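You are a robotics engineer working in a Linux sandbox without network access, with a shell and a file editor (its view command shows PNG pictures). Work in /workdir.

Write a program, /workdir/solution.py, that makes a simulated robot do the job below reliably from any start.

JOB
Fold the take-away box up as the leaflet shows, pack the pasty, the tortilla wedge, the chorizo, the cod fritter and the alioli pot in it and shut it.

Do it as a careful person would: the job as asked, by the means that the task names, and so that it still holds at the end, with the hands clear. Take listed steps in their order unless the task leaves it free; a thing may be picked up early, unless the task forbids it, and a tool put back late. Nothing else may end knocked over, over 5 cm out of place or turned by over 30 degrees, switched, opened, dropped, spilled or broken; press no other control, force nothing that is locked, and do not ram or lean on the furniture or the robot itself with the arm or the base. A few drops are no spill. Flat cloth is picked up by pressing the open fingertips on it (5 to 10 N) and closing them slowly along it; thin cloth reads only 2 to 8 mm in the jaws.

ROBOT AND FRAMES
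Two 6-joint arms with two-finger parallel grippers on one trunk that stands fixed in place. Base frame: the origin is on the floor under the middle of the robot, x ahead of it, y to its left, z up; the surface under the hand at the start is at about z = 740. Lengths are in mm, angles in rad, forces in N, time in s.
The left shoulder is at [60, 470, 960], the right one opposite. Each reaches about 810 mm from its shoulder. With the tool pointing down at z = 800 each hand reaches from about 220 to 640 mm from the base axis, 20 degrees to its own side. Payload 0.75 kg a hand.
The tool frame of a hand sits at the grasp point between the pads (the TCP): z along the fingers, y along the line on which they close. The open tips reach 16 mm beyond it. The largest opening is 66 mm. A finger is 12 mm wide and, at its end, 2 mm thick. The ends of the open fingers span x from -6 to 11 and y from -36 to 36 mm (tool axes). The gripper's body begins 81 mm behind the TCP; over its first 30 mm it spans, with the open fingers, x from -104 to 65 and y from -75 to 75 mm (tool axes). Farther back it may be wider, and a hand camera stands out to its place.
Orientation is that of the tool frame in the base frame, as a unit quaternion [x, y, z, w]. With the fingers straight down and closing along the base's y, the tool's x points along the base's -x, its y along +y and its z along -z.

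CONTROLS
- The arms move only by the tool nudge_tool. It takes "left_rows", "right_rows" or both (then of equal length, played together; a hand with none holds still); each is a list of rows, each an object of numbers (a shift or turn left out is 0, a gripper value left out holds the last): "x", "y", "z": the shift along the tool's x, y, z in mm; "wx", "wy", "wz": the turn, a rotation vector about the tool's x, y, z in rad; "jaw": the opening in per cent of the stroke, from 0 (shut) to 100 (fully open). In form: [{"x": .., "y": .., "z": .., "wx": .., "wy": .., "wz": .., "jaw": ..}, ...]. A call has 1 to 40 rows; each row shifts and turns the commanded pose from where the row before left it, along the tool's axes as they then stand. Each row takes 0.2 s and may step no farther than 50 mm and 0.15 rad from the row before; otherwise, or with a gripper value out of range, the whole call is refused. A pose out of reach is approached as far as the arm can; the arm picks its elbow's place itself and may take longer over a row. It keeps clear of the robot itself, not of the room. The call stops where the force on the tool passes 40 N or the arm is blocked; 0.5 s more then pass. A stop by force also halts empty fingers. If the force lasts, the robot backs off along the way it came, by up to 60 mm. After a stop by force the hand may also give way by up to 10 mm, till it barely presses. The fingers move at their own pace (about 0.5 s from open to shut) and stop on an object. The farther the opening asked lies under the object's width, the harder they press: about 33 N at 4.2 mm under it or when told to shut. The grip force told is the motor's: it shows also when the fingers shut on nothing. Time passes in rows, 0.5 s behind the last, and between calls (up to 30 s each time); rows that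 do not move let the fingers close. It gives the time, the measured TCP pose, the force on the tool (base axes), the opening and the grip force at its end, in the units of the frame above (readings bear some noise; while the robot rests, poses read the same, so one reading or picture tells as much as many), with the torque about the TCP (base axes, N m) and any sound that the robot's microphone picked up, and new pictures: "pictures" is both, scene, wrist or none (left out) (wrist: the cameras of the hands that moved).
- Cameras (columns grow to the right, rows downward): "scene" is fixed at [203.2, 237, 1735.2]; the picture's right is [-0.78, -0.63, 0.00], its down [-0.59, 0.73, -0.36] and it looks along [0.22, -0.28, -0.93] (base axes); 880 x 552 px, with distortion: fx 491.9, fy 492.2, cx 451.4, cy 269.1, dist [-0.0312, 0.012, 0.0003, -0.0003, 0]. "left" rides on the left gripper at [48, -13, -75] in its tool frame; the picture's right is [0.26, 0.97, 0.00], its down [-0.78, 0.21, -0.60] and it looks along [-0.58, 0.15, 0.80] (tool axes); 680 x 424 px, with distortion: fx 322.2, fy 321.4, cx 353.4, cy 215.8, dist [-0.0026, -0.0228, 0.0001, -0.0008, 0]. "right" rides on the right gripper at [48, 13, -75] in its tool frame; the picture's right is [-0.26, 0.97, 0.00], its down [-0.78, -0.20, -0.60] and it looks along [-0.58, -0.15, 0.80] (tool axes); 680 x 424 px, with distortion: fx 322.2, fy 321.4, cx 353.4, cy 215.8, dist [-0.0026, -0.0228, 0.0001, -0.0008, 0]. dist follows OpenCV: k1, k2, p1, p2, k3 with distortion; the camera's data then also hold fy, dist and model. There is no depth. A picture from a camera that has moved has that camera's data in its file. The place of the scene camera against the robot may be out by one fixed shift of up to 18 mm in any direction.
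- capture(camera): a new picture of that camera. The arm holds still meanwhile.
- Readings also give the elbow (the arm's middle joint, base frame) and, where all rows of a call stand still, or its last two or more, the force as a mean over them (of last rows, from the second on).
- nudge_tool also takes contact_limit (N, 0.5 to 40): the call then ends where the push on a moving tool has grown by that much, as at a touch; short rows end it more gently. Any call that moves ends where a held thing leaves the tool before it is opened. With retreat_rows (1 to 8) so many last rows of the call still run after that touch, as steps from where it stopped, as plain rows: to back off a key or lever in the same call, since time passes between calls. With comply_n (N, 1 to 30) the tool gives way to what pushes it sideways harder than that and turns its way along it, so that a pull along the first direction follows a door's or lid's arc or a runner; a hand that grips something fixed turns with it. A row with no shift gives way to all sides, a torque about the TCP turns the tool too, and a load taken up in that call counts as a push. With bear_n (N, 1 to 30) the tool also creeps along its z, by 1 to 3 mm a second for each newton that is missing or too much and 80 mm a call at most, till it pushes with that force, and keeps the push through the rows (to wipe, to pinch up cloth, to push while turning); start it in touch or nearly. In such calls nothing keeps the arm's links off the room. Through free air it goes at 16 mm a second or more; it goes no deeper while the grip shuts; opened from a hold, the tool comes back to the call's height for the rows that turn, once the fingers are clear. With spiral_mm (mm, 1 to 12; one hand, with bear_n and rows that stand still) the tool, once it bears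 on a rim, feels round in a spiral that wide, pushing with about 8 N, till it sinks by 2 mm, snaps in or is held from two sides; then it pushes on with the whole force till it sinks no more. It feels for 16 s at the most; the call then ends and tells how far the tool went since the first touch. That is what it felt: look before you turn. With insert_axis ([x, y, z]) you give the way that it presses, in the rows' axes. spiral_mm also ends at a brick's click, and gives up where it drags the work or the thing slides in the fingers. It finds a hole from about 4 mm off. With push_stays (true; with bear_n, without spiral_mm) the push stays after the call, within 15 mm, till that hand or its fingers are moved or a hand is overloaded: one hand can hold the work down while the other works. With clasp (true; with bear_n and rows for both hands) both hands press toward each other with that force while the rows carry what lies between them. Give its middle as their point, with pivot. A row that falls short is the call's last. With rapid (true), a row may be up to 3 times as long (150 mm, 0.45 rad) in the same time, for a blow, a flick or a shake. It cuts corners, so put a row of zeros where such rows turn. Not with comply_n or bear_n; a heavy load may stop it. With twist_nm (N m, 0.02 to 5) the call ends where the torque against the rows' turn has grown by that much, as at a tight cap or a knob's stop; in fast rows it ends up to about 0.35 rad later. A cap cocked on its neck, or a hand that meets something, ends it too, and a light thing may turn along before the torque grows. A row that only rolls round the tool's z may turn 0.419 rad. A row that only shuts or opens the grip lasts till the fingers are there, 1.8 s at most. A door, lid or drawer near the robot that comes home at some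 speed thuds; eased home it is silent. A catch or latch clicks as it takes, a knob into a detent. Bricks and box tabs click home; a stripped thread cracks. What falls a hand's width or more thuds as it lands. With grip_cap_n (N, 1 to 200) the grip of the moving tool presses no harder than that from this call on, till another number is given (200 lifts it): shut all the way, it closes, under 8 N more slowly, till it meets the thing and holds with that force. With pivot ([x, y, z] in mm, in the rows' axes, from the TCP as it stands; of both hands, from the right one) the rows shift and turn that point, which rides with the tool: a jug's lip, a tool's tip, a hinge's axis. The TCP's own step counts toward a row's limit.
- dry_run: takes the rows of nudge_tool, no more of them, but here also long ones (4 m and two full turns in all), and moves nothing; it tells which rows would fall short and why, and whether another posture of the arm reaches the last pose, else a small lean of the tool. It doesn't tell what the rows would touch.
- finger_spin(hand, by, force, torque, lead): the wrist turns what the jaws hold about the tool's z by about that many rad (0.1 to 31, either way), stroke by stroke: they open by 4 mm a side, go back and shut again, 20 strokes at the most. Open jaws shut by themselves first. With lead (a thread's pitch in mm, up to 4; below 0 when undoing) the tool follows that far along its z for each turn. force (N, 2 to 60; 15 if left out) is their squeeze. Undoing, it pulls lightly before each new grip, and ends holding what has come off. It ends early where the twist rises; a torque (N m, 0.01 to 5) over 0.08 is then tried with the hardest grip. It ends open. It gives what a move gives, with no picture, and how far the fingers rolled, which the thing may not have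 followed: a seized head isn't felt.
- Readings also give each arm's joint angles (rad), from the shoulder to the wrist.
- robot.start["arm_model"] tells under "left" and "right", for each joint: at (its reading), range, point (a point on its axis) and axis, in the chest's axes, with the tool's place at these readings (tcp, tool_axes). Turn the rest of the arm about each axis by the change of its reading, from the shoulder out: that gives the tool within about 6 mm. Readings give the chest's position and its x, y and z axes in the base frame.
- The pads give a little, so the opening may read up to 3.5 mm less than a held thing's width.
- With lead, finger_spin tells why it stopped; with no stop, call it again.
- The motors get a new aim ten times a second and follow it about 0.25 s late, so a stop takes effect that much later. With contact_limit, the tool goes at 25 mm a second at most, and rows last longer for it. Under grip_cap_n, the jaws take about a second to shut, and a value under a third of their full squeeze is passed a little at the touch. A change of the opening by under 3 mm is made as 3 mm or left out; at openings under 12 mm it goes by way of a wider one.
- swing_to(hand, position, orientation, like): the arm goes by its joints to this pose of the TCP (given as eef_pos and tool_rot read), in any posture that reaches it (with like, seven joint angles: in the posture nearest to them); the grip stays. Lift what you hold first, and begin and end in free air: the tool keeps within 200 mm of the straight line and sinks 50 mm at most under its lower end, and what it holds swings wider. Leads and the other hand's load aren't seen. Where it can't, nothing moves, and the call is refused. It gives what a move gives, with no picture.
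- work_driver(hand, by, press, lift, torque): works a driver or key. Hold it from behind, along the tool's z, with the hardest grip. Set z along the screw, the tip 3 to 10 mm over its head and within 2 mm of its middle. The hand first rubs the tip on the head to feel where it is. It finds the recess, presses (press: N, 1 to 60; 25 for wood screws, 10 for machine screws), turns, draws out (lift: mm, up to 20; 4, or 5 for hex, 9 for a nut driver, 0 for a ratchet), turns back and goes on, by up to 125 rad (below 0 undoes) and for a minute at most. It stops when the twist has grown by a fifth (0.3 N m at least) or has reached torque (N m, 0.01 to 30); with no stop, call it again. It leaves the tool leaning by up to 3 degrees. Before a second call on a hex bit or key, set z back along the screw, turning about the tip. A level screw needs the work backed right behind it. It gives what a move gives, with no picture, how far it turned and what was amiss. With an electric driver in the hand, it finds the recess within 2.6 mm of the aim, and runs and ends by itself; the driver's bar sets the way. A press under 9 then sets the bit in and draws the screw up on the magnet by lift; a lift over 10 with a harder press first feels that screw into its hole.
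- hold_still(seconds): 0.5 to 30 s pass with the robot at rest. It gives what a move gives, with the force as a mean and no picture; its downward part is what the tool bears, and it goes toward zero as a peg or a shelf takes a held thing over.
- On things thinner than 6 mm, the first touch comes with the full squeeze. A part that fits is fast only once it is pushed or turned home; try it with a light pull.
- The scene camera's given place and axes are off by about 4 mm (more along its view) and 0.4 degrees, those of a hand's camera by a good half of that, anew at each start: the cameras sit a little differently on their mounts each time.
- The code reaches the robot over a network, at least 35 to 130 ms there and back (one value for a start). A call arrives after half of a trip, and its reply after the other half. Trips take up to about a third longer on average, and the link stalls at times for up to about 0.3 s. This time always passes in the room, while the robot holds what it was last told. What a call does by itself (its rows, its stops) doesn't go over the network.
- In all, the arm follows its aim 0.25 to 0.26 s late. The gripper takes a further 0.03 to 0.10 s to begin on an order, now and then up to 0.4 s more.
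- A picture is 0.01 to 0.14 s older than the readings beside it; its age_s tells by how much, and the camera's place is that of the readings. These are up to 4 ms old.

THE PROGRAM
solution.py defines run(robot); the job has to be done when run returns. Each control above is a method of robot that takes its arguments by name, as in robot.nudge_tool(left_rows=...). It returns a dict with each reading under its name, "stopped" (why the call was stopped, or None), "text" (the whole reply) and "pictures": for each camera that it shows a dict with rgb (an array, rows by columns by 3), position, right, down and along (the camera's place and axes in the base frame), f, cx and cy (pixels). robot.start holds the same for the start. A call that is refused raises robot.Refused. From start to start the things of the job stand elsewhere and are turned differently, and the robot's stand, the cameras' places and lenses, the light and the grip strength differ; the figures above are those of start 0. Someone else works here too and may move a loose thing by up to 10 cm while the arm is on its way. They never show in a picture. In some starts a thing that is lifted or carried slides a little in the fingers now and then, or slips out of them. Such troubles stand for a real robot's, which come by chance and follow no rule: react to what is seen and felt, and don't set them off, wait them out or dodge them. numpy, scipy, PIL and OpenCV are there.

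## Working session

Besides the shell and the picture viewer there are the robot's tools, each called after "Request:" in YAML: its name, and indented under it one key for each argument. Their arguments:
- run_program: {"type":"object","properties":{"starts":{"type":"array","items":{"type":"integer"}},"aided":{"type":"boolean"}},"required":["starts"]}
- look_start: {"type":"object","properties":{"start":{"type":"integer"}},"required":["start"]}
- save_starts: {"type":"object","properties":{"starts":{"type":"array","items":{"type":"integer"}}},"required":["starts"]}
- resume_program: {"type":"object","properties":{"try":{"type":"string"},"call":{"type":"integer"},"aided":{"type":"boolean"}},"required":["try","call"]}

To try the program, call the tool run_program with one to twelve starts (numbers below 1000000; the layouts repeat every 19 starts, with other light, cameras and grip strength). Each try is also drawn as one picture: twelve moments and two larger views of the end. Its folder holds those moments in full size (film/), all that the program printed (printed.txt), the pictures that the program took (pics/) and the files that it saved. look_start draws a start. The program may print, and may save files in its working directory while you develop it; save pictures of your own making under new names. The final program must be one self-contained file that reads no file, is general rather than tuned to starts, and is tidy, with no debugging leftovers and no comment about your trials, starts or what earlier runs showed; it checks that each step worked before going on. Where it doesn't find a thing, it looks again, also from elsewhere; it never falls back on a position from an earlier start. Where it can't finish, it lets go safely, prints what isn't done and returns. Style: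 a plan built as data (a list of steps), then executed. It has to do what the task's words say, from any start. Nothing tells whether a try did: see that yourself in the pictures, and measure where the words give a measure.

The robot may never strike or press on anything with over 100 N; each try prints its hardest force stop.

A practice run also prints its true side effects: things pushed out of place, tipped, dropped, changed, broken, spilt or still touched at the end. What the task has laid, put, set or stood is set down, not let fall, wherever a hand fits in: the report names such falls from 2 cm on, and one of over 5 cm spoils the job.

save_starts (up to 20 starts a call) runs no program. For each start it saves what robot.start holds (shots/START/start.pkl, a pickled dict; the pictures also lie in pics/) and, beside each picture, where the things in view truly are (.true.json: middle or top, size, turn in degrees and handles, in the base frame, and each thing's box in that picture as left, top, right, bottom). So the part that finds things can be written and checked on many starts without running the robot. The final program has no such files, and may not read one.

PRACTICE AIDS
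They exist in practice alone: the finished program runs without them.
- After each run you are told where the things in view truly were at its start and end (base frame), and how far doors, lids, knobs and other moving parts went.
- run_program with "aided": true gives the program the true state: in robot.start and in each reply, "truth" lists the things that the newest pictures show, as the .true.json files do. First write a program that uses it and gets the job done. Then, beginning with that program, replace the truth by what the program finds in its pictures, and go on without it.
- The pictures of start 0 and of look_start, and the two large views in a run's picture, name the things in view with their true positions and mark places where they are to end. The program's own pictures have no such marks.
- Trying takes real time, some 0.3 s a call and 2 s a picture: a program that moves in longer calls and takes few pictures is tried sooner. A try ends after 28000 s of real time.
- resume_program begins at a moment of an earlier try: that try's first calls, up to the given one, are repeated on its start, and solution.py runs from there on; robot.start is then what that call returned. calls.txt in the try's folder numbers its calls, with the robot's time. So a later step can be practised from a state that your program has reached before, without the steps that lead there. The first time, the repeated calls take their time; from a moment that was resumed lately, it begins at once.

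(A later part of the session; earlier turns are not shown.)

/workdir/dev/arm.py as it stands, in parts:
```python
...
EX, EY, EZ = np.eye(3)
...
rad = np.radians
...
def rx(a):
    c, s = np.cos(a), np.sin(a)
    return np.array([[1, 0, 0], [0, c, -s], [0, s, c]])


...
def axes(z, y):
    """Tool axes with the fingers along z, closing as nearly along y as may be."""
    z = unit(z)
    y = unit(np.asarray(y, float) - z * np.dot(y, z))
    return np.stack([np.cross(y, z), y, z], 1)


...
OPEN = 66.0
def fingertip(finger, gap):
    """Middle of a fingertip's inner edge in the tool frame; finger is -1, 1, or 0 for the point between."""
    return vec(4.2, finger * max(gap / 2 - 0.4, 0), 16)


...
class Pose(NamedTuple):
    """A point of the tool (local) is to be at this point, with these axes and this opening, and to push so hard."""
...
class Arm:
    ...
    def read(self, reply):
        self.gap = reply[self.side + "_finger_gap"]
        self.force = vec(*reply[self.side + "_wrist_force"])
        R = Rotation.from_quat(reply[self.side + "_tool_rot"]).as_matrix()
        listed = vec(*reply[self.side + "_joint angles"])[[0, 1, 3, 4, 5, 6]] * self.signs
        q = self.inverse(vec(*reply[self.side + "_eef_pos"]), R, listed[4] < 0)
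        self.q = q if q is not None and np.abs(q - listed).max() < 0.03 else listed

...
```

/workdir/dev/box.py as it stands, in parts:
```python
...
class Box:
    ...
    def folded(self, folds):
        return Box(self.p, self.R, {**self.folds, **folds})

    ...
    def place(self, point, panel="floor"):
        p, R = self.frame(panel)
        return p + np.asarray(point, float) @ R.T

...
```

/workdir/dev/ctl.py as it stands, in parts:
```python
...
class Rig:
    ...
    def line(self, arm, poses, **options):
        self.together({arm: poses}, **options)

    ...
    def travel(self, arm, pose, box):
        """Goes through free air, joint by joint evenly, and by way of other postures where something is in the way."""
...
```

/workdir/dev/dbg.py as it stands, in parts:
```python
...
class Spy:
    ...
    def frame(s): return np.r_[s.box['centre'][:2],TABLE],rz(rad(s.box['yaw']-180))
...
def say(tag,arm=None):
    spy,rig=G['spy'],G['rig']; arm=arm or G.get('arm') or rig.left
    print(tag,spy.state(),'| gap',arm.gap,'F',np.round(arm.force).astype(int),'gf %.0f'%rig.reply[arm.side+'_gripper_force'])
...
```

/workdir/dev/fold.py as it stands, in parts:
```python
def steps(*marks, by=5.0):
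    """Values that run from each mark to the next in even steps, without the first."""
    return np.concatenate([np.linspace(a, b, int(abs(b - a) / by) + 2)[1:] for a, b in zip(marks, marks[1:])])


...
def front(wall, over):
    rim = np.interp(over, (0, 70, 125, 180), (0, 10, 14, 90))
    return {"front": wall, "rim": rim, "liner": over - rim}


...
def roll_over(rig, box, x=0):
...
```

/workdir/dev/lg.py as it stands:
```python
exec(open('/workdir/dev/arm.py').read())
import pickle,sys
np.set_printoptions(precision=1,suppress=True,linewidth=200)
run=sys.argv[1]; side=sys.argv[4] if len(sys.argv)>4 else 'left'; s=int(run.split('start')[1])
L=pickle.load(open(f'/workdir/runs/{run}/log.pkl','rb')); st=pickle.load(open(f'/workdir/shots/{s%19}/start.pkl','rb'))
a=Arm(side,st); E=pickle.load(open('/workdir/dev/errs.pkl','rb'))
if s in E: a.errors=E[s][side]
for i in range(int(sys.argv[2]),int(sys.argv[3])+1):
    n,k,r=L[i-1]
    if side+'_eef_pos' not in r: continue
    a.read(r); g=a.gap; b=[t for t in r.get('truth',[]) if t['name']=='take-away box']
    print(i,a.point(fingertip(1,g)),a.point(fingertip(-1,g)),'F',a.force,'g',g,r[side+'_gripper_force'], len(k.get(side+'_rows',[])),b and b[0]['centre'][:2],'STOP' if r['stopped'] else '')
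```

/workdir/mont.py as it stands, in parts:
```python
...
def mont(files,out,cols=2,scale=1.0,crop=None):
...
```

```bash
cd /workdir/dev; cat fold.py dbg.py e6.py e9.py
```

```text
def steps(*marks, by=5.0):
    """Values that run from each mark to the next in even steps, without the first."""
    return np.concatenate([np.linspace(a, b, int(abs(b - a) / by) + 2)[1:] for a, b in zip(marks, marks[1:])])


class Crease:
    """The plane across a crease, for one hand: out runs toward the free edge of the unfolded panel."""

    def __init__(self, box, panel, inner, shift=(0, 0, 0)):
        parent, point, out, _ = PANELS[panel]
        self.origin = box.place(point + shift, parent)
        R = box.frame(parent)[1]
        self.out, self.up, self.inner = R @ out, R[:, 2], inner

    def way(self, angle):
        return np.cos(rad(angle)) * self.out + np.sin(rad(angle)) * self.up

    def on(self, angle, r, lift=0.0):
        """A point of the panel, r from the crease and lift above its middle plane."""
        return self.origin + r * self.way(angle) + lift * self.way(angle + 90)

    def tool(self, angle):
        """Jaws across the crease, the fingers pointing at it along the panel as folded by this angle."""
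        return axes(-self.way(angle), self.inner * self.way(angle + 90))


class Grip(NamedTuple):
    """A hold on the faces of a panel: where the fingertips lie on the flat blank, and where they point."""
    panel: str
    spot: tuple
    bearing: float
    inner: int

    def pose(self, box, back=0.0, gap=None, push=np.zeros(3)):
        p, R = box.frame(self.panel)
        tool = R @ axes(rz(rad(self.bearing)) @ EX, self.inner * EZ)
        return Pose(p + R @ vec(*self.spot, CARD / 2) - back * tool[:, 2], tool, gap=gap, push=push)


FLAP = Grip("flap", (0, -355), 90, 1)


def slide(rig, arm, box, goal, closing=0):
    """Presses both fingertips on the floor of the box and takes it along to the goal."""

    def pose(b, z, press=0):
        return Pose(b.place(z * EZ), hand(b.yaw + closing), gap=OPEN, push=-press * EZ)

    rig.travel(arm, pose(box, 75), box)
    rig.line(arm, [pose(box, 10)], step=15)
    rig.line(arm, [pose(box, CARD), pose(box, CARD, 12)], step=3)
    rig.line(arm, [pose(goal, CARD, 12)], step=10)
    rig.line(arm, [pose(goal, CARD), pose(goal, 10), pose(goal, 75)], step=15)


def lift_lid(rig, box, top=58, x=-20):
    """The left hand holds the back wall down while one right finger bears on the end of the flap and raises it."""
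    left, right = rig.left, rig.right

    def pin(z, press=0):
        return Pose(box.place((x, -125, z)), box.R @ hand(180, 33, -90), vec(-0.6, 0, 16), OPEN, -press * EZ)

    rig.travel(left, pin(70), box)
    rig.line(left, [pin(12)], step=15)
    rig.line(left, [pin(CARD), pin(CARD, 22)], step=3)
    crease, length = Crease(box, "lid", 1, (x, 0, 0)), 233

    def tip(angle, back=-2, lift=-1.0, down=0, push=0, tool=None):
        return Pose(crease.on(angle, length + back, lift), crease.tool(tool or 77 - angle / 3), fingertip(-1, OPEN), OPEN,
                    -down * EZ - push * crease.way(angle))

    rig.travel(right, tip(0, 10, 80), box)
    rig.line(right, [tip(0, 10, 8)], step=15)
    rig.line(right, [tip(0, 8), tip(0, 8, down=16)], step=3)
    rig.line(right, [tip(0, down=16)] + [tip(0, down=d, push=19) for d in (16, 13, 10, 7, 4, 2, 0)]
             + [tip(a, push=19) for a in np.r_[steps(0, 3, by=1), steps(3, 29, by=2.5)]], step=12); say('raised', right)
    rig.line(right, [tip(a, push=19) for a in steps(29, 9, by=4)] + [tip(9), tip(9, 14), tip(0, 14, 4, tool=55)]); say('back', right)

    def hook(a):
        return tip(a, np.interp(a, (0, 40), (-6, -26)), tool=np.interp(a, (20, 60), (55, 42)))

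    rig.line(right, [tip(0, -6, 4, tool=55)] + [hook(a) for a in steps(0, top, by=4)]); say('top', right)
    rig.line(right, [hook(a) for a in steps(top, 20, by=6)], step=30)
    rig.line(right, [FLAP.pose(box.folded({"lid": 27, "flap": 8}), gap=g) for g in (OPEN, 0, 0, 0)], grip_cap_n=200); say('held', right)
    rig.line(left, [pin(CARD), pin(10), pin(90)], step=15); say('lid', right)
    return box.folded({"lid": 27, "flap": 8})


def rolled(box, edge, angle):
    """The box rolled about a lengthwise edge that stays on the table."""
    return box.tipped(vec(edge, 0, 0), EY * np.sign(edge), angle)


def take_askew(rig, box, grip, edge, folds, roll=27, skew=32):
    """The right hand rolls the box to bring a panel off the table; the left takes it and both lay the box down again."""
    left, right = rig.left, rig.right
    rig.line(right, [FLAP.pose(rolled(box, edge, a)) for a in steps(0, roll)]); fresh(); say('rolled', right)

    def at(tilt, angle, **options):
        return grip.pose(rolled(box, edge, tilt).folded(folds(angle)), **options)

    rig.travel(left, at(roll - 2, skew, back=75, gap=OPEN), rolled(box, edge, roll))
    rig.line(left, [at(roll - 2, skew)], step=15); say('around')
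    rig.line(left, [at(roll - 2, skew, gap=0)] * 4, grip_cap_n=200, pictures='both'); say('shut')
    tilts = steps(roll - 2, 0, by=3)
    rig.together({left: [at(a, skew + (roll - 2 - a) * 1.4) for a in tilts],
                  right: [FLAP.pose(rolled(box, edge, a)) for a in tilts]}, step=30); say('laid')
    return skew + (roll - 2) * 1.4


def fold_side(rig, box, grip, edge):
    arm = rig.left

    def at(angle, **options):
        return grip.pose(box.folded({grip.panel: angle}), **options)

    angle = take_askew(rig, box, grip, edge, lambda a: {grip.panel: a})
    rig.line(arm, [at(a, push=-3 * EZ) for a in steps(angle, 141)], step=30); say('over')
    rig.call('hold_still', seconds=3)
    rig.line(arm, [at(a) for a in steps(141, 84, by=7)], step=30)
    rig.line(arm, [at(84, gap=30)] * 2 + [at(82, back=80)]); say('free')
    return box.folded({grip.panel: 81})


def drag(rig, box, x, y, yaw=0):
    goal = box.lying(x, y, yaw)
    rig.line(rig.right, [FLAP.pose(goal)], step=15)
    return goal


NEAR = Grip("near side", (-123, 0), 15, 1)
FAR = Grip("far side", (124, 40), 205, 1)


def fold_ear(rig, box, grip, top=155, wait=3):
    arm = rig.left

    def at(angle, **options):
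        return grip.pose(box.folded({grip.panel: angle}), **options)

    rig.travel(arm, at(0, back=50, gap=40), box)
    rig.line(arm, [at(0)], step=15)
    rig.line(arm, [at(0, gap=0)] * 3 + [at(a) for a in steps(0, top, by=6)], step=30); say('over'); rig.call('hold_still', seconds=wait)
    rig.line(arm, [at(a) for a in steps(top, 100, by=6)] + [at(92, gap=26), at(85), at(85, back=50)], step=30); say('free')
    return box.folded({grip.panel: 84})


EARS = [Grip("far back ear", (126, -128), 180, 1), Grip("far front ear", (126, 128), 180, -1),
        Grip("near front ear", (-126, 128), 0, -1), Grip("near back ear", (-126, -128), 0, 1)]

LINER = Grip("liner", (0, 182), -90, -1)


def front(wall, over):
    rim = np.interp(over, (0, 70, 125, 180), (0, 10, 14, 90))
    return {"front": wall, "rim": rim, "liner": over - rim}


def raise_front(rig, box):
    arm = rig.left

    def at(wall, over, **options):
        return LINER.pose(box.folded(front(wall, over)), **options)

    angle = take_askew(rig, box, LINER, -96.5, lambda a: front(0, a), roll=25, skew=35)
    rig.line(arm, [at(0, a, push=-5 * EZ) for a in steps(angle, 140)], step=30); say('hem')
    rig.call('hold_still', seconds=3)
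    rig.line(arm, [at(w, 140 - 0.85 * w) for w in steps(0, 70)], step=30); say('wall')
    rig.call('hold_still', seconds=2)
    rig.line(arm, [at(w, 80) for w in steps(70, 36)] + [at(34, 78, gap=30)] * 2 + [at(34, 78, back=60)], step=30); say('free')
    return box.folded(front(34, 76))


def roll_over(rig, box, x=0):
    arm = rig.left

    def tips(wall, over):
        b = box.folded(front(wall, over))
        return b.place((x, 155.5 + 32, 0), "liner"), b.place((x, 101.5 + 36, 0), "front")

    def single(wall, over, back=0):
        R = box.R @ axes(rx(rad(-33)) @ -EZ, EY * SIGN)
        return Pose(tips(wall, over)[0] - back * R[:, 2], R, fingertip(-SIGN, 54) - SIGN * 1.5 * EY, 54)

    def both(wall, over, squeeze=0):
        inner, outer = tips(wall, over)
        across = outer - inner
        gap = np.linalg.norm(across) + 0.8
        lean = min(np.arctan2(-across @ box.R[:, 2], across @ box.R[:, 1]), rad(33)) * np.clip((170 - over) / 80, 0, 1)
        R = box.R @ axes(rx(-lean) @ -EZ, EY * SIGN)
        gap = across @ R[:, 1] * SIGN + 0.8
        return Pose(inner, R, fingertip(-SIGN, gap), max(gap - squeeze, 0))

    w0, t0 = box.folds["front"], box.folds["rim"] + box.folds["liner"]
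    rig.travel(arm, single(w0 - 8, t0, 50), box)
    rig.line(arm, [single(w0 - 8, t0)] + [single(w0 + (78 - w0) * t, t0 + (97 - t0) * t) for t in steps(0, 1, by=0.1)], step=12, pictures='both'); say('A')
    rig.line(arm, [both(78 + 12 * t, 97 + 13 * t) for t in steps(0, 1, by=0.25)], pictures='both'); say('B')
    rig.line(arm, [both(90, t) for t in steps(110, 145)], pictures='both'); say('C')
    rig.line(arm, [both(90, t) for t in steps(145, 172)] + [both(90, 180, 20)] * 4, pictures='both'); say('D')
    rig.line(arm, [both(90, 180)._replace(gap=30)] * 3); say('open')
    rig.line(arm, [both(90, 180)._replace(point=both(90, 180).point + 80 * EZ, gap=30)]); say('out')
    return box.folded(front(90, 180))
SIGN=1

import pickle, os
np.set_printoptions(precision=1,suppress=True,linewidth=200)
SHORT={'right side':'sideN','left side':'sideF','right front ear':'earNf','left front ear':'earFf','right back ear':'earNb','left back ear':'earFb','front wall':'front','wall top':'top','inner wall':'inner','back wall':'back','lid':'lid','right lid wing':'wingN','left lid wing':'wingF','lid flap':'flap'}
class Spy:
    """Logs each call; keeps the latest truth."""
    def __init__(s,robot,start=None):
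        s.r=robot; s.start=start or robot.start; s.Refused=robot.Refused; s.log=[]; s.ang={}; s.n=0; s.box=None; s.things={}; s.see(robot.start)
    def see(s,r):
        s.fresh={}
        for t in r.get('truth',[]):
            s.things[t['name']]=t
            if t['name']=='take-away box': s.box=t
            if 'now' in t and t['name'][14:] in SHORT: s.ang[SHORT[t['name'][14:]]]=s.fresh[SHORT[t['name'][14:]]]=t['now']
        if 'sound' in r or 'heard' in r.get('text',''): print('   SOUND',[l for l in r['text'].split('\n') if 'sound' in l or 'heard' in l])
    def __getattr__(s,name):
        def f(**k):
            r=getattr(s.r,name)(**k); s.n+=1; s.see(r); s.log.append((name,k,{a:b for a,b in r.items() if a!='pictures'})); return r
        return f
    def frame(s): return np.r_[s.box['centre'][:2],TABLE],rz(rad(s.box['yaw']-180))
    def state(s): return (f"#{s.n} box {[int(x) for x in s.box['centre']]} y{s.box['yaw']:.0f} t{s.box['tilt']:.0f} " if s.box else f'#{s.n} ')+' '.join(f"{k}={v:.0f}{'' if k in s.fresh else '?'}" for k,v in s.ang.items() if abs(v)>1.9 and k in s.fresh)
def checkpoint(spy,rig,name,extra=None):
    pickle.dump(dict(n=spy.n,arms=rig.arms and {k:a.__dict__ for k,a in rig.arms.items()},ang=spy.ang,extra=extra),open(f'ck_{name}.pkl','wb')); print('CHECKPOINT',name,spy.n)
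def begin(robot,ck=None,start=0):
    spy=Spy(robot)
    if 'arm_model' not in robot.start: spy.start=dict(robot.start,arm_model=pickle.load(open('/workdir/shots/0/start.pkl','rb'))['arm_model'])
    rig=Rig(spy); extra=None
    if ck:
        d=pickle.load(open('/workdir/runs/'+ck,'rb')); spy.n=d['n']; spy.ang={**d['ang'],**spy.ang}; extra=d['extra']
        for k,a in d['arms'].items(): rig.arms[k].__dict__.update(a)
    elif start is not None:
        for k,e in pickle.load(open('/workdir/dev/errs.pkl','rb'))[start].items(): rig.arms[k].errors=e
    return spy,rig,extra
G={}
LONG={'sideN':'near side','sideF':'far side','earNf':'near front ear','earFf':'far front ear','earNb':'near back ear','earFb':'far back ear','top':'rim','inner':'liner','wingN':'near wing','wingF':'far wing'}
def say(tag,arm=None):
    spy,rig=G['spy'],G['rig']; arm=arm or G.get('arm') or rig.left
    print(tag,spy.state(),'| gap',arm.gap,'F',np.round(arm.force).astype(int),'gf %.0f'%rig.reply[arm.side+'_gripper_force'])
def truebox():
    spy=G['spy']; b=spy.box
    return Box(None,None,{LONG.get(k,k):v for k,v in spy.ang.items()}).lying(b['centre'][0],b['centre'][1],(b['yaw']%360)-180)
_begin=begin
def begin(*a,**k):
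    r=_begin(*a,**k); G['spy'],G['rig']=r[:2]; return r
def fresh():
    G['rig'].call('nudge_tool',left_rows=[{}],pictures='scene')
def which(robot):
    for s in (0,13,16):
        if np.allclose(pickle.load(open(f'/workdir/shots/{s}/start.pkl','rb'))['left_eef_pos'],robot.start['left_eef_pos'],atol=3): return s
def _pitch():
    fresh(); z=G['spy'].box['centre'][2]; return np.degrees(np.arcsin((z-741.5)/149.5))
def _where(box,pitch):
    b=truebox(); d=149.5*(1-np.cos(rad(pitch))); return Box(b.place((0,d,0)),b.R,box.folds)
G['pitch'],G['where']=_pitch,_where
def look(name='scene'): G['rig'].picture(name)
def seen_floated():
    pitch=_pitch(); return _where(truebox(),pitch),pitch
def seen(box):
    fresh(); t=truebox(); return Box(t.p,t.R,box.folds)
def run(robot):
    spy,rig,_=begin(robot,start=which(robot)); L,R=rig.left,rig.right
    try:
        rig.anchor(L); rig.anchor(R)
        b=truebox(); slide(rig,L,b,b.lying(380,350,-3)); fresh()
        b=lift_lid(rig,truebox())
        b=seen(drag(rig,b,425,320))
        b=fold_side(rig,b,NEAR,144.5)
        b=seen(drag(rig,b,350,335))
        b=fold_side(rig,b,FAR,-96.5)
        b=seen(drag(rig,b,390,330))
        for g in EARS: b=fold_ear(rig,seen(b),g)
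        b=seen(drag(rig,b,400,300))
        checkpoint(spy,rig,'ears',b.folds)
        b=raise_front(rig,b); look(); b=seen(b); say('front')
        checkpoint(spy,rig,'front',b.folds)
    except Trouble as e: print(e)
    finally: pickle.dump(spy.log,open('log.pkl','wb'))
def run(robot):
    spy,rig,f=begin(robot,ck='044_start0/ck_front.pkl'); L,R=rig.left,rig.right
    try:
        b=seen(Box(None,None,f)).folded(front(32,74))
        b=roll_over(rig,b); look()
        checkpoint(spy,rig,'rolled',b.folds)
    except Trouble as e: print(e)
    finally: pickle.dump(spy.log,open('log.pkl','wb'))
```

```bash
cd /workdir; ls runs/045_start0 runs/045_start0/pics runs/045_start0/film; cat mont.py; cat runs/045_start0/printed.txt; ls start0/pics
```

```text
runs/045_start0:
calls.txt
film
film.png
log.pkl
pics
printed.txt
solution.py

runs/045_start0/film:
00_0s.png
01_26s.png
02_50s.png
03_70s.png
04_90s.png
05_116s.png
06_139s.png
07_166s.png
08_205s.png
09_236s.png
10_257s.png
11_260s.png

runs/045_start0/pics:
114_scene.json
114_scene.png
115_scene.json
115_scene.png
117_left.json
117_left.png
117_scene.json
117_scene.png
118_left.json
118_left.png
118_scene.json
118_scene.png
119_left.json
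119_left.png
119_scene.json
119_scene.png
import sys
from PIL import Image, ImageDraw
def mont(files,out,cols=2,scale=1.0,crop=None):
    ims=[Image.open(f).convert('RGB') if isinstance(f,str) else Image.fromarray(f) for f in files]
    if crop: ims=[i.crop(crop) for i in ims]
    ims=[i.resize((int(i.width*scale),int(i.height*scale)),Image.LANCZOS) for i in ims]
    w=max(i.width for i in ims); h=max(i.height for i in ims)
    W=Image.new('RGB',(w*cols,h*((len(ims)+cols-1)//cols)))
    for k,i in enumerate(ims):
        ImageDraw.Draw(i).text((3,3),files[k].split('/')[-1][:-4] if isinstance(files[k],str) else str(k),fill=(255,255,0))
        W.paste(i,((k%cols)*w,(k//cols)*h))
    W.save(out)
if __name__=='__main__':
    mont(sys.argv[3:],'/workdir/view/a.png',int(sys.argv[1]),float(sys.argv[2]))
A #91 box [397, 304, 741] y-179 t0 flap=8 lid=26 sideN=80 sideF=80 front=64 top=5 earNf=102 inner=104 | gap 54.3 F [ 0  2 10] gf 2
B #92 box [398, 303, 741] y-179 t0 flap=8 lid=26 sideN=92 sideF=92 front=80 top=3 inner=110 | gap 38.6 F [-5  4  4] gf 8
stopped in row 5 (left hand): the force on the tool passed its limit at 44 N (the readings are from after the stop); the commanded pose is now the measured one
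000_left.json
000_left.png
000_right.json
000_right.png
000_scene.json
000_scene.png
```

View /workdir/start0/pics/000_scene.png

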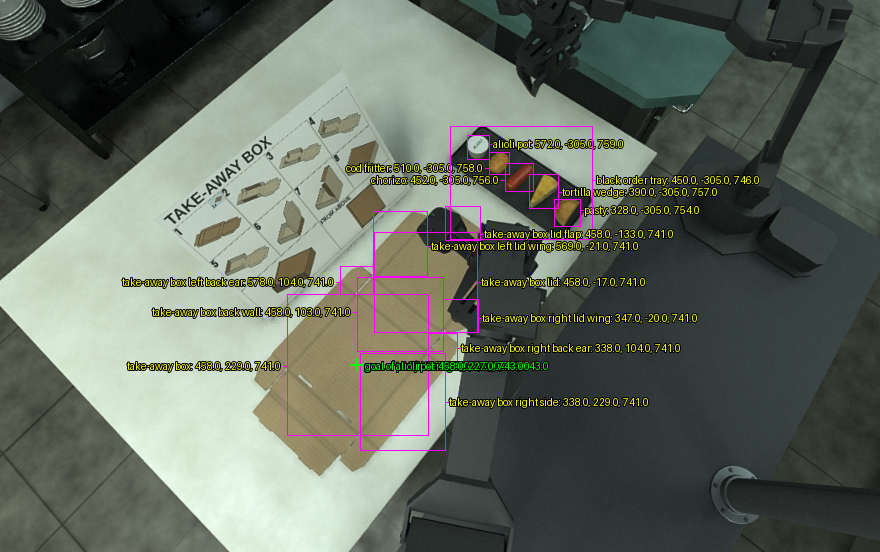

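```bash
cd /workdir; python3 - <<'E'
from mont import mont
from PIL import Image
import numpy as np
fs=[]
for i in (117,118,119):
    fs.append(np.array(Image.open(f'runs/045_start0/pics/{i}_left.png').convert('RGB')))
    fs.append(np.array(Image.open(f'runs/045_start0/pics/{i}_scene.png').convert('RGB').crop((200,290,470,458)).resize((680,424),Image.LANCZOS)))
mont(fs,'view/a.png',2,1.0)
E
```

```text
(no output)
```

View /workdir/view/a.png

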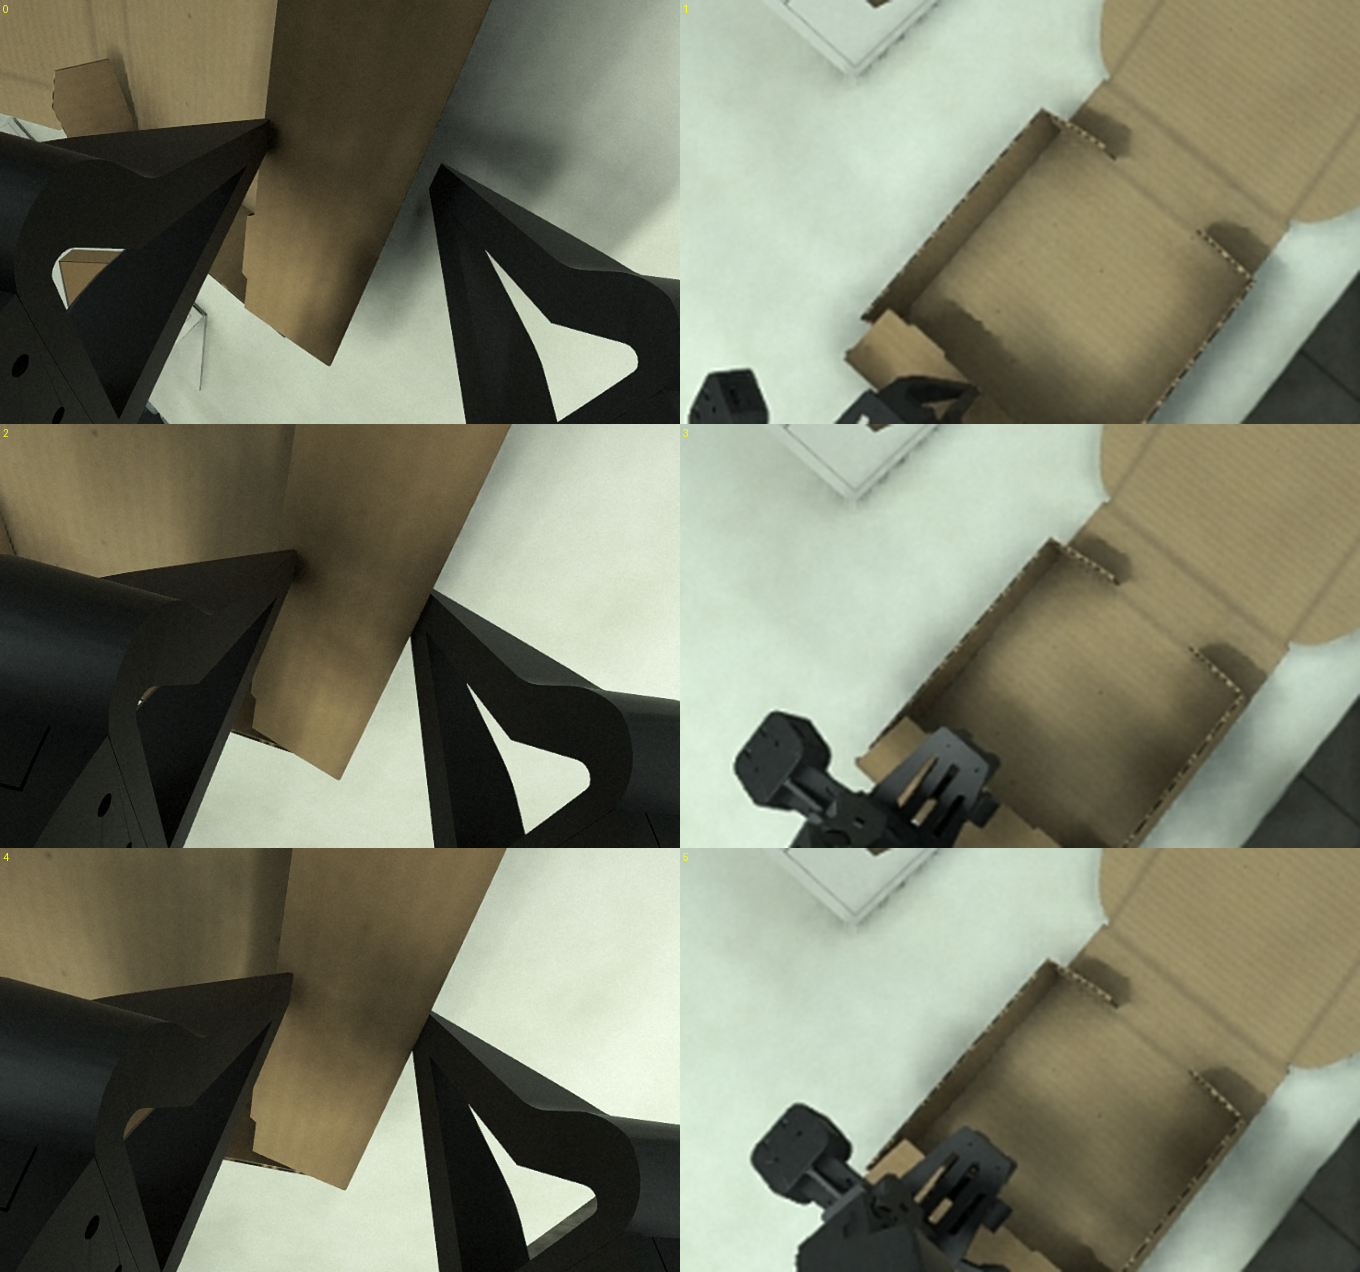

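```bash
cd /workdir/dev; python3 - <<'E'
s=open('fold.py').read()
i=s.index('def front(wall, over):'); j=s.index('def raise_front')
s=s[:i]+'''def front(wall, over):
    rim = np.interp(over, (0, 70, 137, 150, 165, 180), (0, 3, 5, 25, 60, 90))
    return {"front": wall, "rim": rim, "liner": over - rim}


'''+s[j:]
i=s.index('def roll_over')
s=s[:i]+'''def roll_over(rig, box, x=0):
    arm = rig.left

    def outer(wall, height):
        return box.folded({"front": wall}).place((x, 101.5 + height, 0), "front")

    def tool(lean):
        return box.R @ axes(rx(-rad(lean)) @ -EZ, EY)

    def behind(wall, push=0, back=0):
        normal = box.folded({"front": wall}).frame("front")[1][:, 2]
        return Pose(outer(wall, 42) - back * tool(45)[:, 2], tool(45), fingertip(1, OPEN), OPEN, push * normal)

    def astride(over, squeeze=0, push=8):
        rolled = box.folded(front(90, over))
        inner, tip = rolled.place((x, 155.5 + 30, 0), "liner"), outer(90, np.interp(over, (72, 110, 140, 180), (42, 38, 30, 22)))
        across = (tip - inner) @ box.R
        gap = np.hypot(across[1], across[2]) + 0.8
        force = push * rolled.frame("liner")[1][:, 2] - 8 * box.R[:, 1]
        return Pose(tip, tool(np.degrees(np.arctan2(-across[2], across[1]))), fingertip(1, gap), max(gap - squeeze, 0), force)

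    start = box.folds["front"] - 12
    rig.travel(arm, behind(start, back=50), box)
    rig.line(arm, [behind(start)] + [behind(w, 8 * min((w - start) / 30, 1)) for w in steps(start, 91)], step=12, pictures='both'); say('A')
    rig.line(arm, [astride(66, push=0)] * 2 + [astride(t) for t in steps(66, 100)], pictures='both'); say('B')
    rig.line(arm, [astride(t) for t in steps(100, 135)], pictures='both'); say('C')
    rig.line(arm, [astride(t) for t in steps(135, 165)], pictures='both'); say('D')
    rig.line(arm, [astride(t) for t in steps(165, 175)] + [astride(180, 20)] * 4, pictures='both'); say('E')
    end = astride(180)._replace(gap=30, push=np.zeros(3))
    rig.line(arm, [end] * 3); say('open')
    rig.line(arm, [end._replace(point=end.point + 80 * EZ)]); say('out')
    return box.folded(front(90, 180))
'''
open('fold.py','w').write(s)
E
../build.sh arm.py ctl.py box.py fold.py dbg.py e9.py
```

```text
(no output)
```

Request:
resume_program:
  try: "044_start0"
  call: 88
  aided: true

```text
start 0: the program ran to its end; ended at 266 s after 6 calls; force stops 0; side effects: tapas box roll is still touched; tapas box flap is still touched; tapas box inner is still touched; picture: runs/046_start0/film.png
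truly, at the start (base frame, mm): take-away box middle [458.0, 229.0, 741.0], turned 180.0 degrees; pasty middle [328.0, -305.0, 754.0], turned -86.0 degrees; take-away box inside top [458.0, 227.0, 743.0], turned 180.0 degrees; tortilla wedge middle [390.0, -305.0, 757.0], turned -90.0 degrees; chorizo middle [452.0, -305.0, 756.0], turned -96.0 degrees; cod fritter middle [510.0, -305.0, 758.0], turned -82.0 degrees; alioli pot middle [572.0, -305.0, 759.0], turned -90.0 degrees; black order tray middle [450.0, -305.0, 746.0], turned -90.0 degrees; take-away box right back ear middle [338.0, 104.0, 741.0], turned to 0.0 degrees (shut 90.0, open 0.0); take-away box right lid wing middle [347.0, -20.0, 741.0], turned to 0.0 degrees (shut 90.0, open 0.0); take-away box lid flap middle [458.0, -133.0, 741.0], turned to 0.0 degrees (shut 90.0, open 0.0); take-away box back wall middle [458.0, 103.0, 741.0], turned to -0.0 degrees (shut 90.0, open 0.0); take-away box lid middle [458.0, -17.0, 741.0], turned to 0.0 degrees (shut 90.0, open 0.0); take-away box right side middle [338.0, 229.0, 741.0], turned to 0.0 degrees (shut 90.0, open 0.0); take-away box left lid wing middle [569.0, -21.0, 741.0], turned to 0.0 degrees (shut 90.0, open 0.0); take-away box left back ear middle [578.0, 104.0, 741.0], turned to 0.0 degrees (shut 90.0, open 0.0)
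truly, at the end (base frame, mm): take-away box middle [400.0, 303.0, 747.0], turned -179.0 degrees; pasty middle [328.0, -305.0, 754.0], turned -86.0 degrees; take-away box inside top [400.0, 301.0, 748.0], turned -179.0 degrees; tortilla wedge middle [390.0, -305.0, 757.0], turned -90.0 degrees; chorizo middle [452.0, -305.0, 756.0], turned -96.0 degrees; cod fritter middle [510.0, -305.0, 758.0], turned -82.0 degrees; alioli pot middle [572.0, -305.0, 759.0], turned -90.0 degrees; take-away box front wall middle [399.0, 406.0, 777.0], turned to 81.6 degrees (shut 90.0, open 0.0); take-away box lid flap middle [405.0, -36.0, 838.0], turned to 7.9 degrees (shut 90.0, open 0.0); take-away box wall top middle [399.0, 409.0, 804.0], turned to 0.0 degrees (shut 90.0, open 0.0); take-away box inner wall middle [399.0, 392.0, 824.0], turned to 50.5 degrees (shut 90.0, open 0.0); take-away box left front ear middle [472.0, 401.0, 782.0], turned to 87.4 degrees (shut 90.0, open 0.0); take-away box right front ear middle [326.0, 399.0, 782.0], turned to 87.5 degrees (shut 90.0, open 0.0); take-away box lid middle [403.0, 67.0, 784.0], turned to 26.4 degrees (shut 90.0, open 0.0); take-away box left side middle [502.0, 303.0, 771.0], turned to 78.3 degrees (shut 90.0, open 0.0); take-away box right side middle [299.0, 300.0, 771.0], turned to 78.8 degrees (shut 90.0, open 0.0)
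truly, parts that move: take-away box right back ear turns from 90 (shut) to 0 (open) degrees: 0 at the start, 0 to 0 on the way, 0 at the end; take-away box right lid wing turns from 90 (shut) to 0 (open) degrees: 0 at the start, 0 to 0 on the way, 0 at the end; take-away box lid flap turns from 90 (shut) to 0 (open) degrees: 0 at the start, 0 to 7.9 on the way, 7.9 at the end; take-away box back wall turns from 90 (shut) to 0 (open) degrees: -0 at the start, -0 to -0 on the way, -0 at the end; take-away box lid turns from 90 (shut) to 0 (open) degrees: 0 at the start, 0 to 33.5 on the way, 26.4 at the end; take-away box right side turns from 90 (shut) to 0 (open) degrees: 0 at the start, 0 to 79 on the way, 78.8 at the end; take-away box left lid wing turns from 90 (shut) to 0 (open) degrees: 0 at the start, 0 to 0 on the way, 0 at the end; take-away box left back ear turns from 90 (shut) to 0 (open) degrees: 0 at the start, 0 to 0 on the way, 0 at the end
A #91 box [398, 302, 765] y-179 t10 flap=8 lid=33 sideN=79 sideF=79 front=34 earFf=84 earNf=86 inner=72 | gap 66.1 F [ 6  4 -5] gf 1
B #92 box [397, 301, 768] y-179 t12 flap=8 lid=34 sideN=79 sideF=79 front=48 earFf=84 earNf=86 inner=73 | gap 33.6 F [ 1  2 -5] gf 1
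C #93 box [398, 303, 758] y-179 t9 flap=8 lid=26 sideN=79 sideF=79 front=68 earFf=84 inner=72 | gap 29.4 F [-6  1  6] gf 32
stopped in row 7 (left hand): the held thing left the tool; the commanded pose is now the measured one
```

```bash
cd /workdir/dev; python3 - <<'E'
s=open('fold.py').read()
i=s.index('    def behind(wall, push=0'); j=s.index('    def astride')
s=s[:i]+'''    def behind(wall, push=0, back=0):
        R = tool(np.interp(wall, (50, 90), (20, 4)))
        return Pose(outer(wall, 54) + (np.interp(wall, (30, 90), (8, 15)) - back) * R[:, 2], R, fingertip(1, OPEN), OPEN,
                    -push * (box.R[:, 1] + 0.4 * EZ))

'''+s[j:]
s=s.replace('''    start = box.folds["front"] - 12
    rig.travel(arm, behind(start, back=50), box)
    rig.line(arm, [behind(start)] + [behind(w, 8 * min((w - start) / 30, 1)) for w in steps(start, 91)], step=12, pictures='both'); say('A')
    rig.line(arm, [astride(66, push=0)] * 2 + [astride(t) for t in steps(66, 100)], pictures='both'); say('B')
''','''    start = box.folds["front"]
    ready = behind(start)._replace(point=behind(start).point + 8 * box.R[:, 1])
    rig.travel(arm, ready._replace(point=ready.point + 70 * EZ), box)
    rig.line(arm, [ready] + [behind(w, 8 * min((w - start) / 30, 1)) for w in steps(start, 91)], step=12, pictures='both'); say('A')
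    rig.line(arm, [behind(91, 8)._replace(axes=tool(45))], pictures='both'); say('A2')
    rig.line(arm, [astride(66, push=3)] * 2 + [astride(t) for t in steps(66, 100)], pictures='both'); say('B')
''')
open('fold.py','w').write(s)
E
../build.sh arm.py ctl.py box.py fold.py dbg.py e9.py
```

```text
(no output)
```

Request:
resume_program:
  try: "044_start0"
  call: 88
  aided: true

```text
start 0: the program ran to its end; ended at 262 s after 6 calls; force stops 1, the hardest at 41 N; side effects: tapas box front is still touched; tapas box inner is still touched; tapas box flap is still touched; picture: runs/047_start0/film.png
truly, at the start (base frame, mm): take-away box middle [458.0, 229.0, 741.0], turned 180.0 degrees; pasty middle [328.0, -305.0, 754.0], turned -86.0 degrees; take-away box inside top [458.0, 227.0, 743.0], turned 180.0 degrees; tortilla wedge middle [390.0, -305.0, 757.0], turned -90.0 degrees; chorizo middle [452.0, -305.0, 756.0], turned -96.0 degrees; cod fritter middle [510.0, -305.0, 758.0], turned -82.0 degrees; alioli pot middle [572.0, -305.0, 759.0], turned -90.0 degrees; black order tray middle [450.0, -305.0, 746.0], turned -90.0 degrees; take-away box right back ear middle [338.0, 104.0, 741.0], turned to 0.0 degrees (shut 90.0, open 0.0); take-away box right lid wing middle [347.0, -20.0, 741.0], turned to 0.0 degrees (shut 90.0, open 0.0); take-away box lid flap middle [458.0, -133.0, 741.0], turned to 0.0 degrees (shut 90.0, open 0.0); take-away box back wall middle [458.0, 103.0, 741.0], turned to -0.0 degrees (shut 90.0, open 0.0); take-away box lid middle [458.0, -17.0, 741.0], turned to 0.0 degrees (shut 90.0, open 0.0); take-away box right side middle [338.0, 229.0, 741.0], turned to 0.0 degrees (shut 90.0, open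 0.0); take-away box left lid wing middle [569.0, -21.0, 741.0], turned to 0.0 degrees (shut 90.0, open 0.0); take-away box left back ear middle [578.0, 104.0, 741.0], turned to 0.0 degrees (shut 90.0, open 0.0)
truly, at the end (base frame, mm): take-away box middle [400.0, 300.0, 741.0], turned -179.0 degrees; pasty middle [328.0, -305.0, 754.0], turned -86.0 degrees; take-away box inside top [400.0, 299.0, 743.0], turned -179.0 degrees; tortilla wedge middle [390.0, -305.0, 757.0], turned -90.0 degrees; chorizo middle [452.0, -305.0, 756.0], turned -96.0 degrees; cod fritter middle [510.0, -305.0, 758.0], turned -82.0 degrees; alioli pot middle [572.0, -305.0, 759.0], turned -90.0 degrees; take-away box lid flap middle [408.0, -38.0, 839.0], turned to 7.7 degrees (shut 90.0, open 0.0); take-away box wall top middle [398.0, 402.0, 793.0], turned to 7.0 degrees (shut 90.0, open 0.0); take-away box inner wall middle [398.0, 379.0, 788.0], turned to 103.0 degrees (shut 90.0, open 0.0); take-away box front wall middle [398.0, 402.0, 766.0], turned to 89.7 degrees (shut 90.0, open 0.0); take-away box left front ear middle [469.0, 400.0, 770.0], turned to 89.6 degrees (shut 90.0, open 0.0); take-away box right front ear middle [326.0, 397.0, 770.0], turned to 89.6 degrees (shut 90.0, open 0.0); take-away box lid middle [406.0, 64.0, 785.0], turned to 26.0 degrees (shut 90.0, open 0.0); take-away box left side middle [501.0, 303.0, 765.0], turned to 80.7 degrees (shut 90.0, open 0.0); take-away box right side middle [300.0, 298.0, 765.0], turned to 80.7 degrees (shut 90.0, open 0.0)
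truly, parts that move: take-away box right back ear turns from 90 (shut) to 0 (open) degrees: 0 at the start, 0 to 0 on the way, 0 at the end; take-away box right lid wing turns from 90 (shut) to 0 (open) degrees: 0 at the start, 0 to 0 on the way, 0 at the end; take-away box lid flap turns from 90 (shut) to 0 (open) degrees: 0 at the start, 0 to 7.9 on the way, 7.7 at the end; take-away box back wall turns from 90 (shut) to 0 (open) degrees: -0 at the start, -0 to -0 on the way, -0 at the end; take-away box lid turns from 90 (shut) to 0 (open) degrees: 0 at the start, 0 to 26.5 on the way, 26 at the end; take-away box right side turns from 90 (shut) to 0 (open) degrees: 0 at the start, 0 to 80.7 on the way, 80.7 at the end; take-away box left lid wing turns from 90 (shut) to 0 (open) degrees: 0 at the start, 0 to 0 on the way, 0 at the end; take-away box left back ear turns from 90 (shut) to 0 (open) degrees: 0 at the start, 0 to 0 on the way, 0 at the end
A #91 box [398, 303, 741] y-179 t0 flap=8 lid=26 sideN=79 sideF=78 front=90 earFf=90 earNf=90 inner=72 | gap 66.1 F [-7  6  4] gf 0
A2 #92 box [398, 302, 742] y-179 t0 flap=8 lid=26 sideN=79 sideF=78 front=91 earFf=93 earNf=93 inner=72 | gap 66.1 F [-5  4  2] gf 1
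B #93 box [400, 300, 741] y-179 t0 flap=8 lid=26 sideN=79 sideF=79 front=91 top=4 earFf=91 earNf=91 inner=94 | gap 34.2 F [-4  4  8] gf 4
stopped in row 7 (left hand): the force on the tool passed its limit at 41 N (the readings are from after the stop); the commanded pose is now the measured one
```

```bash
cd /workdir; tail -12 runs/044_start0/printed.txt; ls runs/047_start0/pics; python3 - <<'E'
from mont import mont
from PIL import Image
import numpy as np,glob
fs=[]
for f in sorted(glob.glob('runs/047_start0/pics/*_left.png'))[-2:]:
    fs.append(np.array(Image.open(f).convert('RGB')))
    fs.append(np.array(Image.open(f.replace('left','scene')).convert('RGB').crop((170,320,440,488)).resize((680,424),Image.LANCZOS)))
mont(fs,'view/a.png',2,1.0)
E
cd dev; python3 lg.py 047_start0 2 7
```

```text
over #70 box [390, 335, 742] y-180 t0 earNb=151 flap=9 lid=26 sideN=81 earFb=82 sideF=79 earFf=84? earNf=86? | gap 1.7 F [ 6 -5 -4] gf 33
free #72 box [389, 335, 741] y-180 t0 earNb=86 flap=9 lid=26 sideN=79 earFb=82 sideF=79 earFf=84? earNf=86? | gap 25.8 F [ 1  0 -6] gf 0
CHECKPOINT ears 74
rolled #76 box [389, 304, 781] y179 t24 earNb=86 flap=8 lid=26 sideN=79 earFb=82 sideF=79 earFf=84? earNf=86? | gap 1.7 F [ 6  5 -5] gf 33
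around #79 box [389, 303, 781] y179 t24 earNb=86? flap=8 lid=26 sideN=79? earFb=82? sideF=79? earFf=84 earNf=86 | gap 65.8 F [2 2 2] gf 0
shut #80 box [389, 303, 779] y179 t23 earNb=86? flap=8 lid=25 sideN=79? earFb=82? sideF=79? front=2 top=13 earFf=84 earNf=86 inner=16 | gap 2.2 F [ 0 -2  6] gf 33
laid #81 box [401, 304, 742] y-180 t0 earNb=86? flap=8 lid=26 sideN=79? earFb=82? sideF=79? front=4 top=14 earFf=84 earNf=86 inner=48 | gap 2.0 F [-8  0  4] gf 33
hem #82 box [400, 303, 741] y-180 t0 earNb=86? flap=8 lid=26 sideN=79 earFb=82? sideF=79 front=2 top=11 earFf=84 earNf=86 inner=127 | gap 1.7 F [-6  7  6] gf 34
wall #84 box [403, 297, 742] y-179 t0 earNb=86? flap=8 lid=26 sideN=79 earFb=82? sideF=79 front=61 top=5 earFf=84 earNf=86 inner=85 | gap 1.7 F [-5  9  4] gf 32
free #86 box [397, 303, 742] y-179 t0 earNb=86? flap=8 lid=26 sideN=79? earFb=82? sideF=79? front=32 earFf=84 earNf=86 inner=72 | gap 29.7 F [ 0  1 -6] gf 0
front #88 box [397, 303, 742] y-179 t0 earNb=86? flap=8 lid=26 sideN=79? earFb=82? sideF=79? front=32 earFf=84 earNf=86 inner=72 | gap 29.7 F [ 0  1 -6] gf 0
CHECKPOINT front 88
115_scene.json
115_scene.png
116_scene.json
116_scene.png
118_left.json
118_left.png
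118_scene.json
118_scene.png
119_left.json
119_left.png
119_scene.json
119_scene.png
120_left.json
120_left.png
120_scene.json
120_scene.png
121_left.json
121_left.png
121_scene.json
121_scene.png
2 [393.4 456.3 829.6] [394.2 395.3 852. ] F [2.3 0.3 4.2] g 65.8 0.1 20 [397.0, 304.0] 
3 [394.5 405.  777.5] [396.2 339.9 782.4] F [-7.2  6.2  4. ] g 66.1 0.5 18 [398.0, 303.0] 
4 [394.4 404.2 776.4] [395.5 358.  822.5] F [-5.4  3.6  2.5] g 66.1 0.7 7 [398.0, 302.0] 
5 [395.4 402.1 782.6] [396.1 370.7 794. ] F [-3.9  4.   8.1] g 34.2 3.7 9 [400.0, 300.0] 
6 [396.7 403.  781.9] [397.4 370.4 787.5] F [ 1.2 -0.4  0.2] g 33.9 7.7 8 [400.0, 300.0] STOPTraceback (most recent call last):
  File "/workdir/dev/lg.py", line 9, in <module>
    n,k,r=L[i-1]
          ~^^^^^
IndexError: list index out of range
```

View /workdir/view/a.png

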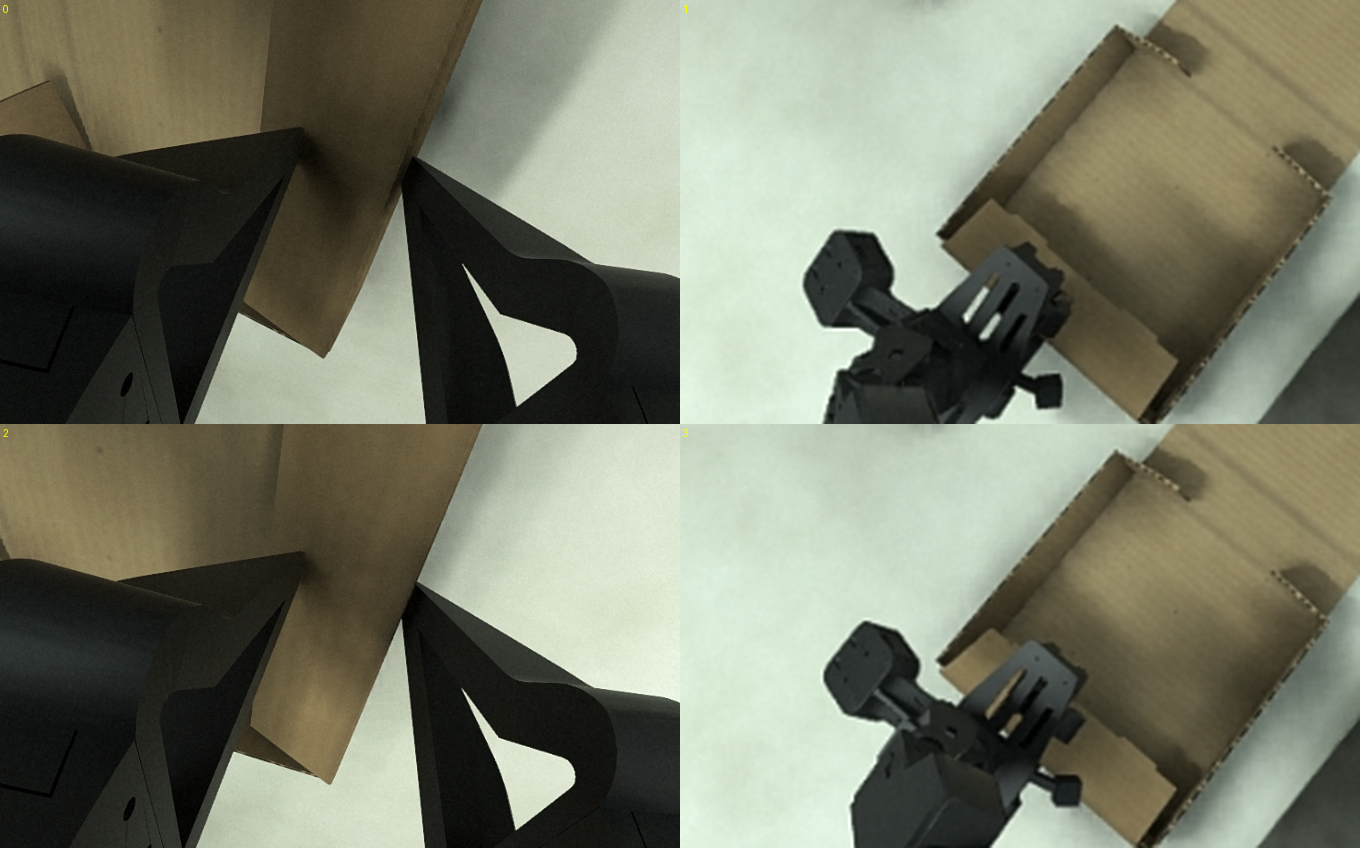

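```bash
cd /workdir/dev; python3 - <<'E'
s=open('fold.py').read()
i=s.index('    def astride')
s=s[:i]+'''    def astride(over, squeeze=0, push=8):
        wall = np.interp(over, (115, 140), (81, 90))
        rolled = box.folded(front(wall, over))
        inner, tip = rolled.place((x, 155.5 + 30, 0), "liner"), outer(wall, np.interp(over, (72, 110, 140, 180), (42, 38, 30, 22)))
        across = (tip - inner) @ box.R
        gap = np.hypot(across[1], across[2]) + 0.8
        force = push * rolled.frame("liner")[1][:, 2] - np.interp(over, (115, 150), (3, 8)) * box.R[:, 1]
        return Pose(tip, tool(np.degrees(np.arctan2(-across[2], across[1]))), fingertip(1, gap), max(gap - squeeze, 0), force)

    start = box.folds["front"]
    ready = behind(start)._replace(point=behind(start).point + 8 * box.R[:, 1])
    rig.travel(arm, ready._replace(point=ready.point + 70 * EZ), box)
    rig.line(arm, [ready] + [behind(w, 6 * min((w - start) / 30, 1)) for w in steps(start, 84)], step=12); say('A')
    rig.line(arm, [behind(82, 6)._replace(axes=tool(45))]); say('A2')
    rig.line(arm, [astride(66, push=3)] * 2 + [astride(t, push=5) for t in steps(66, 100)]); say('B')
    rig.line(arm, [astride(t) for t in steps(100, 118)], pictures='both'); say('B2')
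    rig.line(arm, [astride(t) for t in steps(118, 140)], pictures='both'); say('C')
    rig.line(arm, [astride(t) for t in steps(140, 165)], pictures='both'); say('D')
    rig.line(arm, [astride(t) for t in steps(165, 175)] + [astride(180, 20)] * 4, pictures='both'); say('E')
    end = astride(180)._replace(gap=30, push=np.zeros(3))
    rig.line(arm, [end] * 3); say('open')
    rig.line(arm, [end._replace(point=end.point + 80 * EZ)]); say('out')
    return box.folded(front(90, 180))
'''
open('fold.py','w').write(s)
E
../build.sh arm.py ctl.py box.py fold.py dbg.py e9.py
```

```text
(no output)
```

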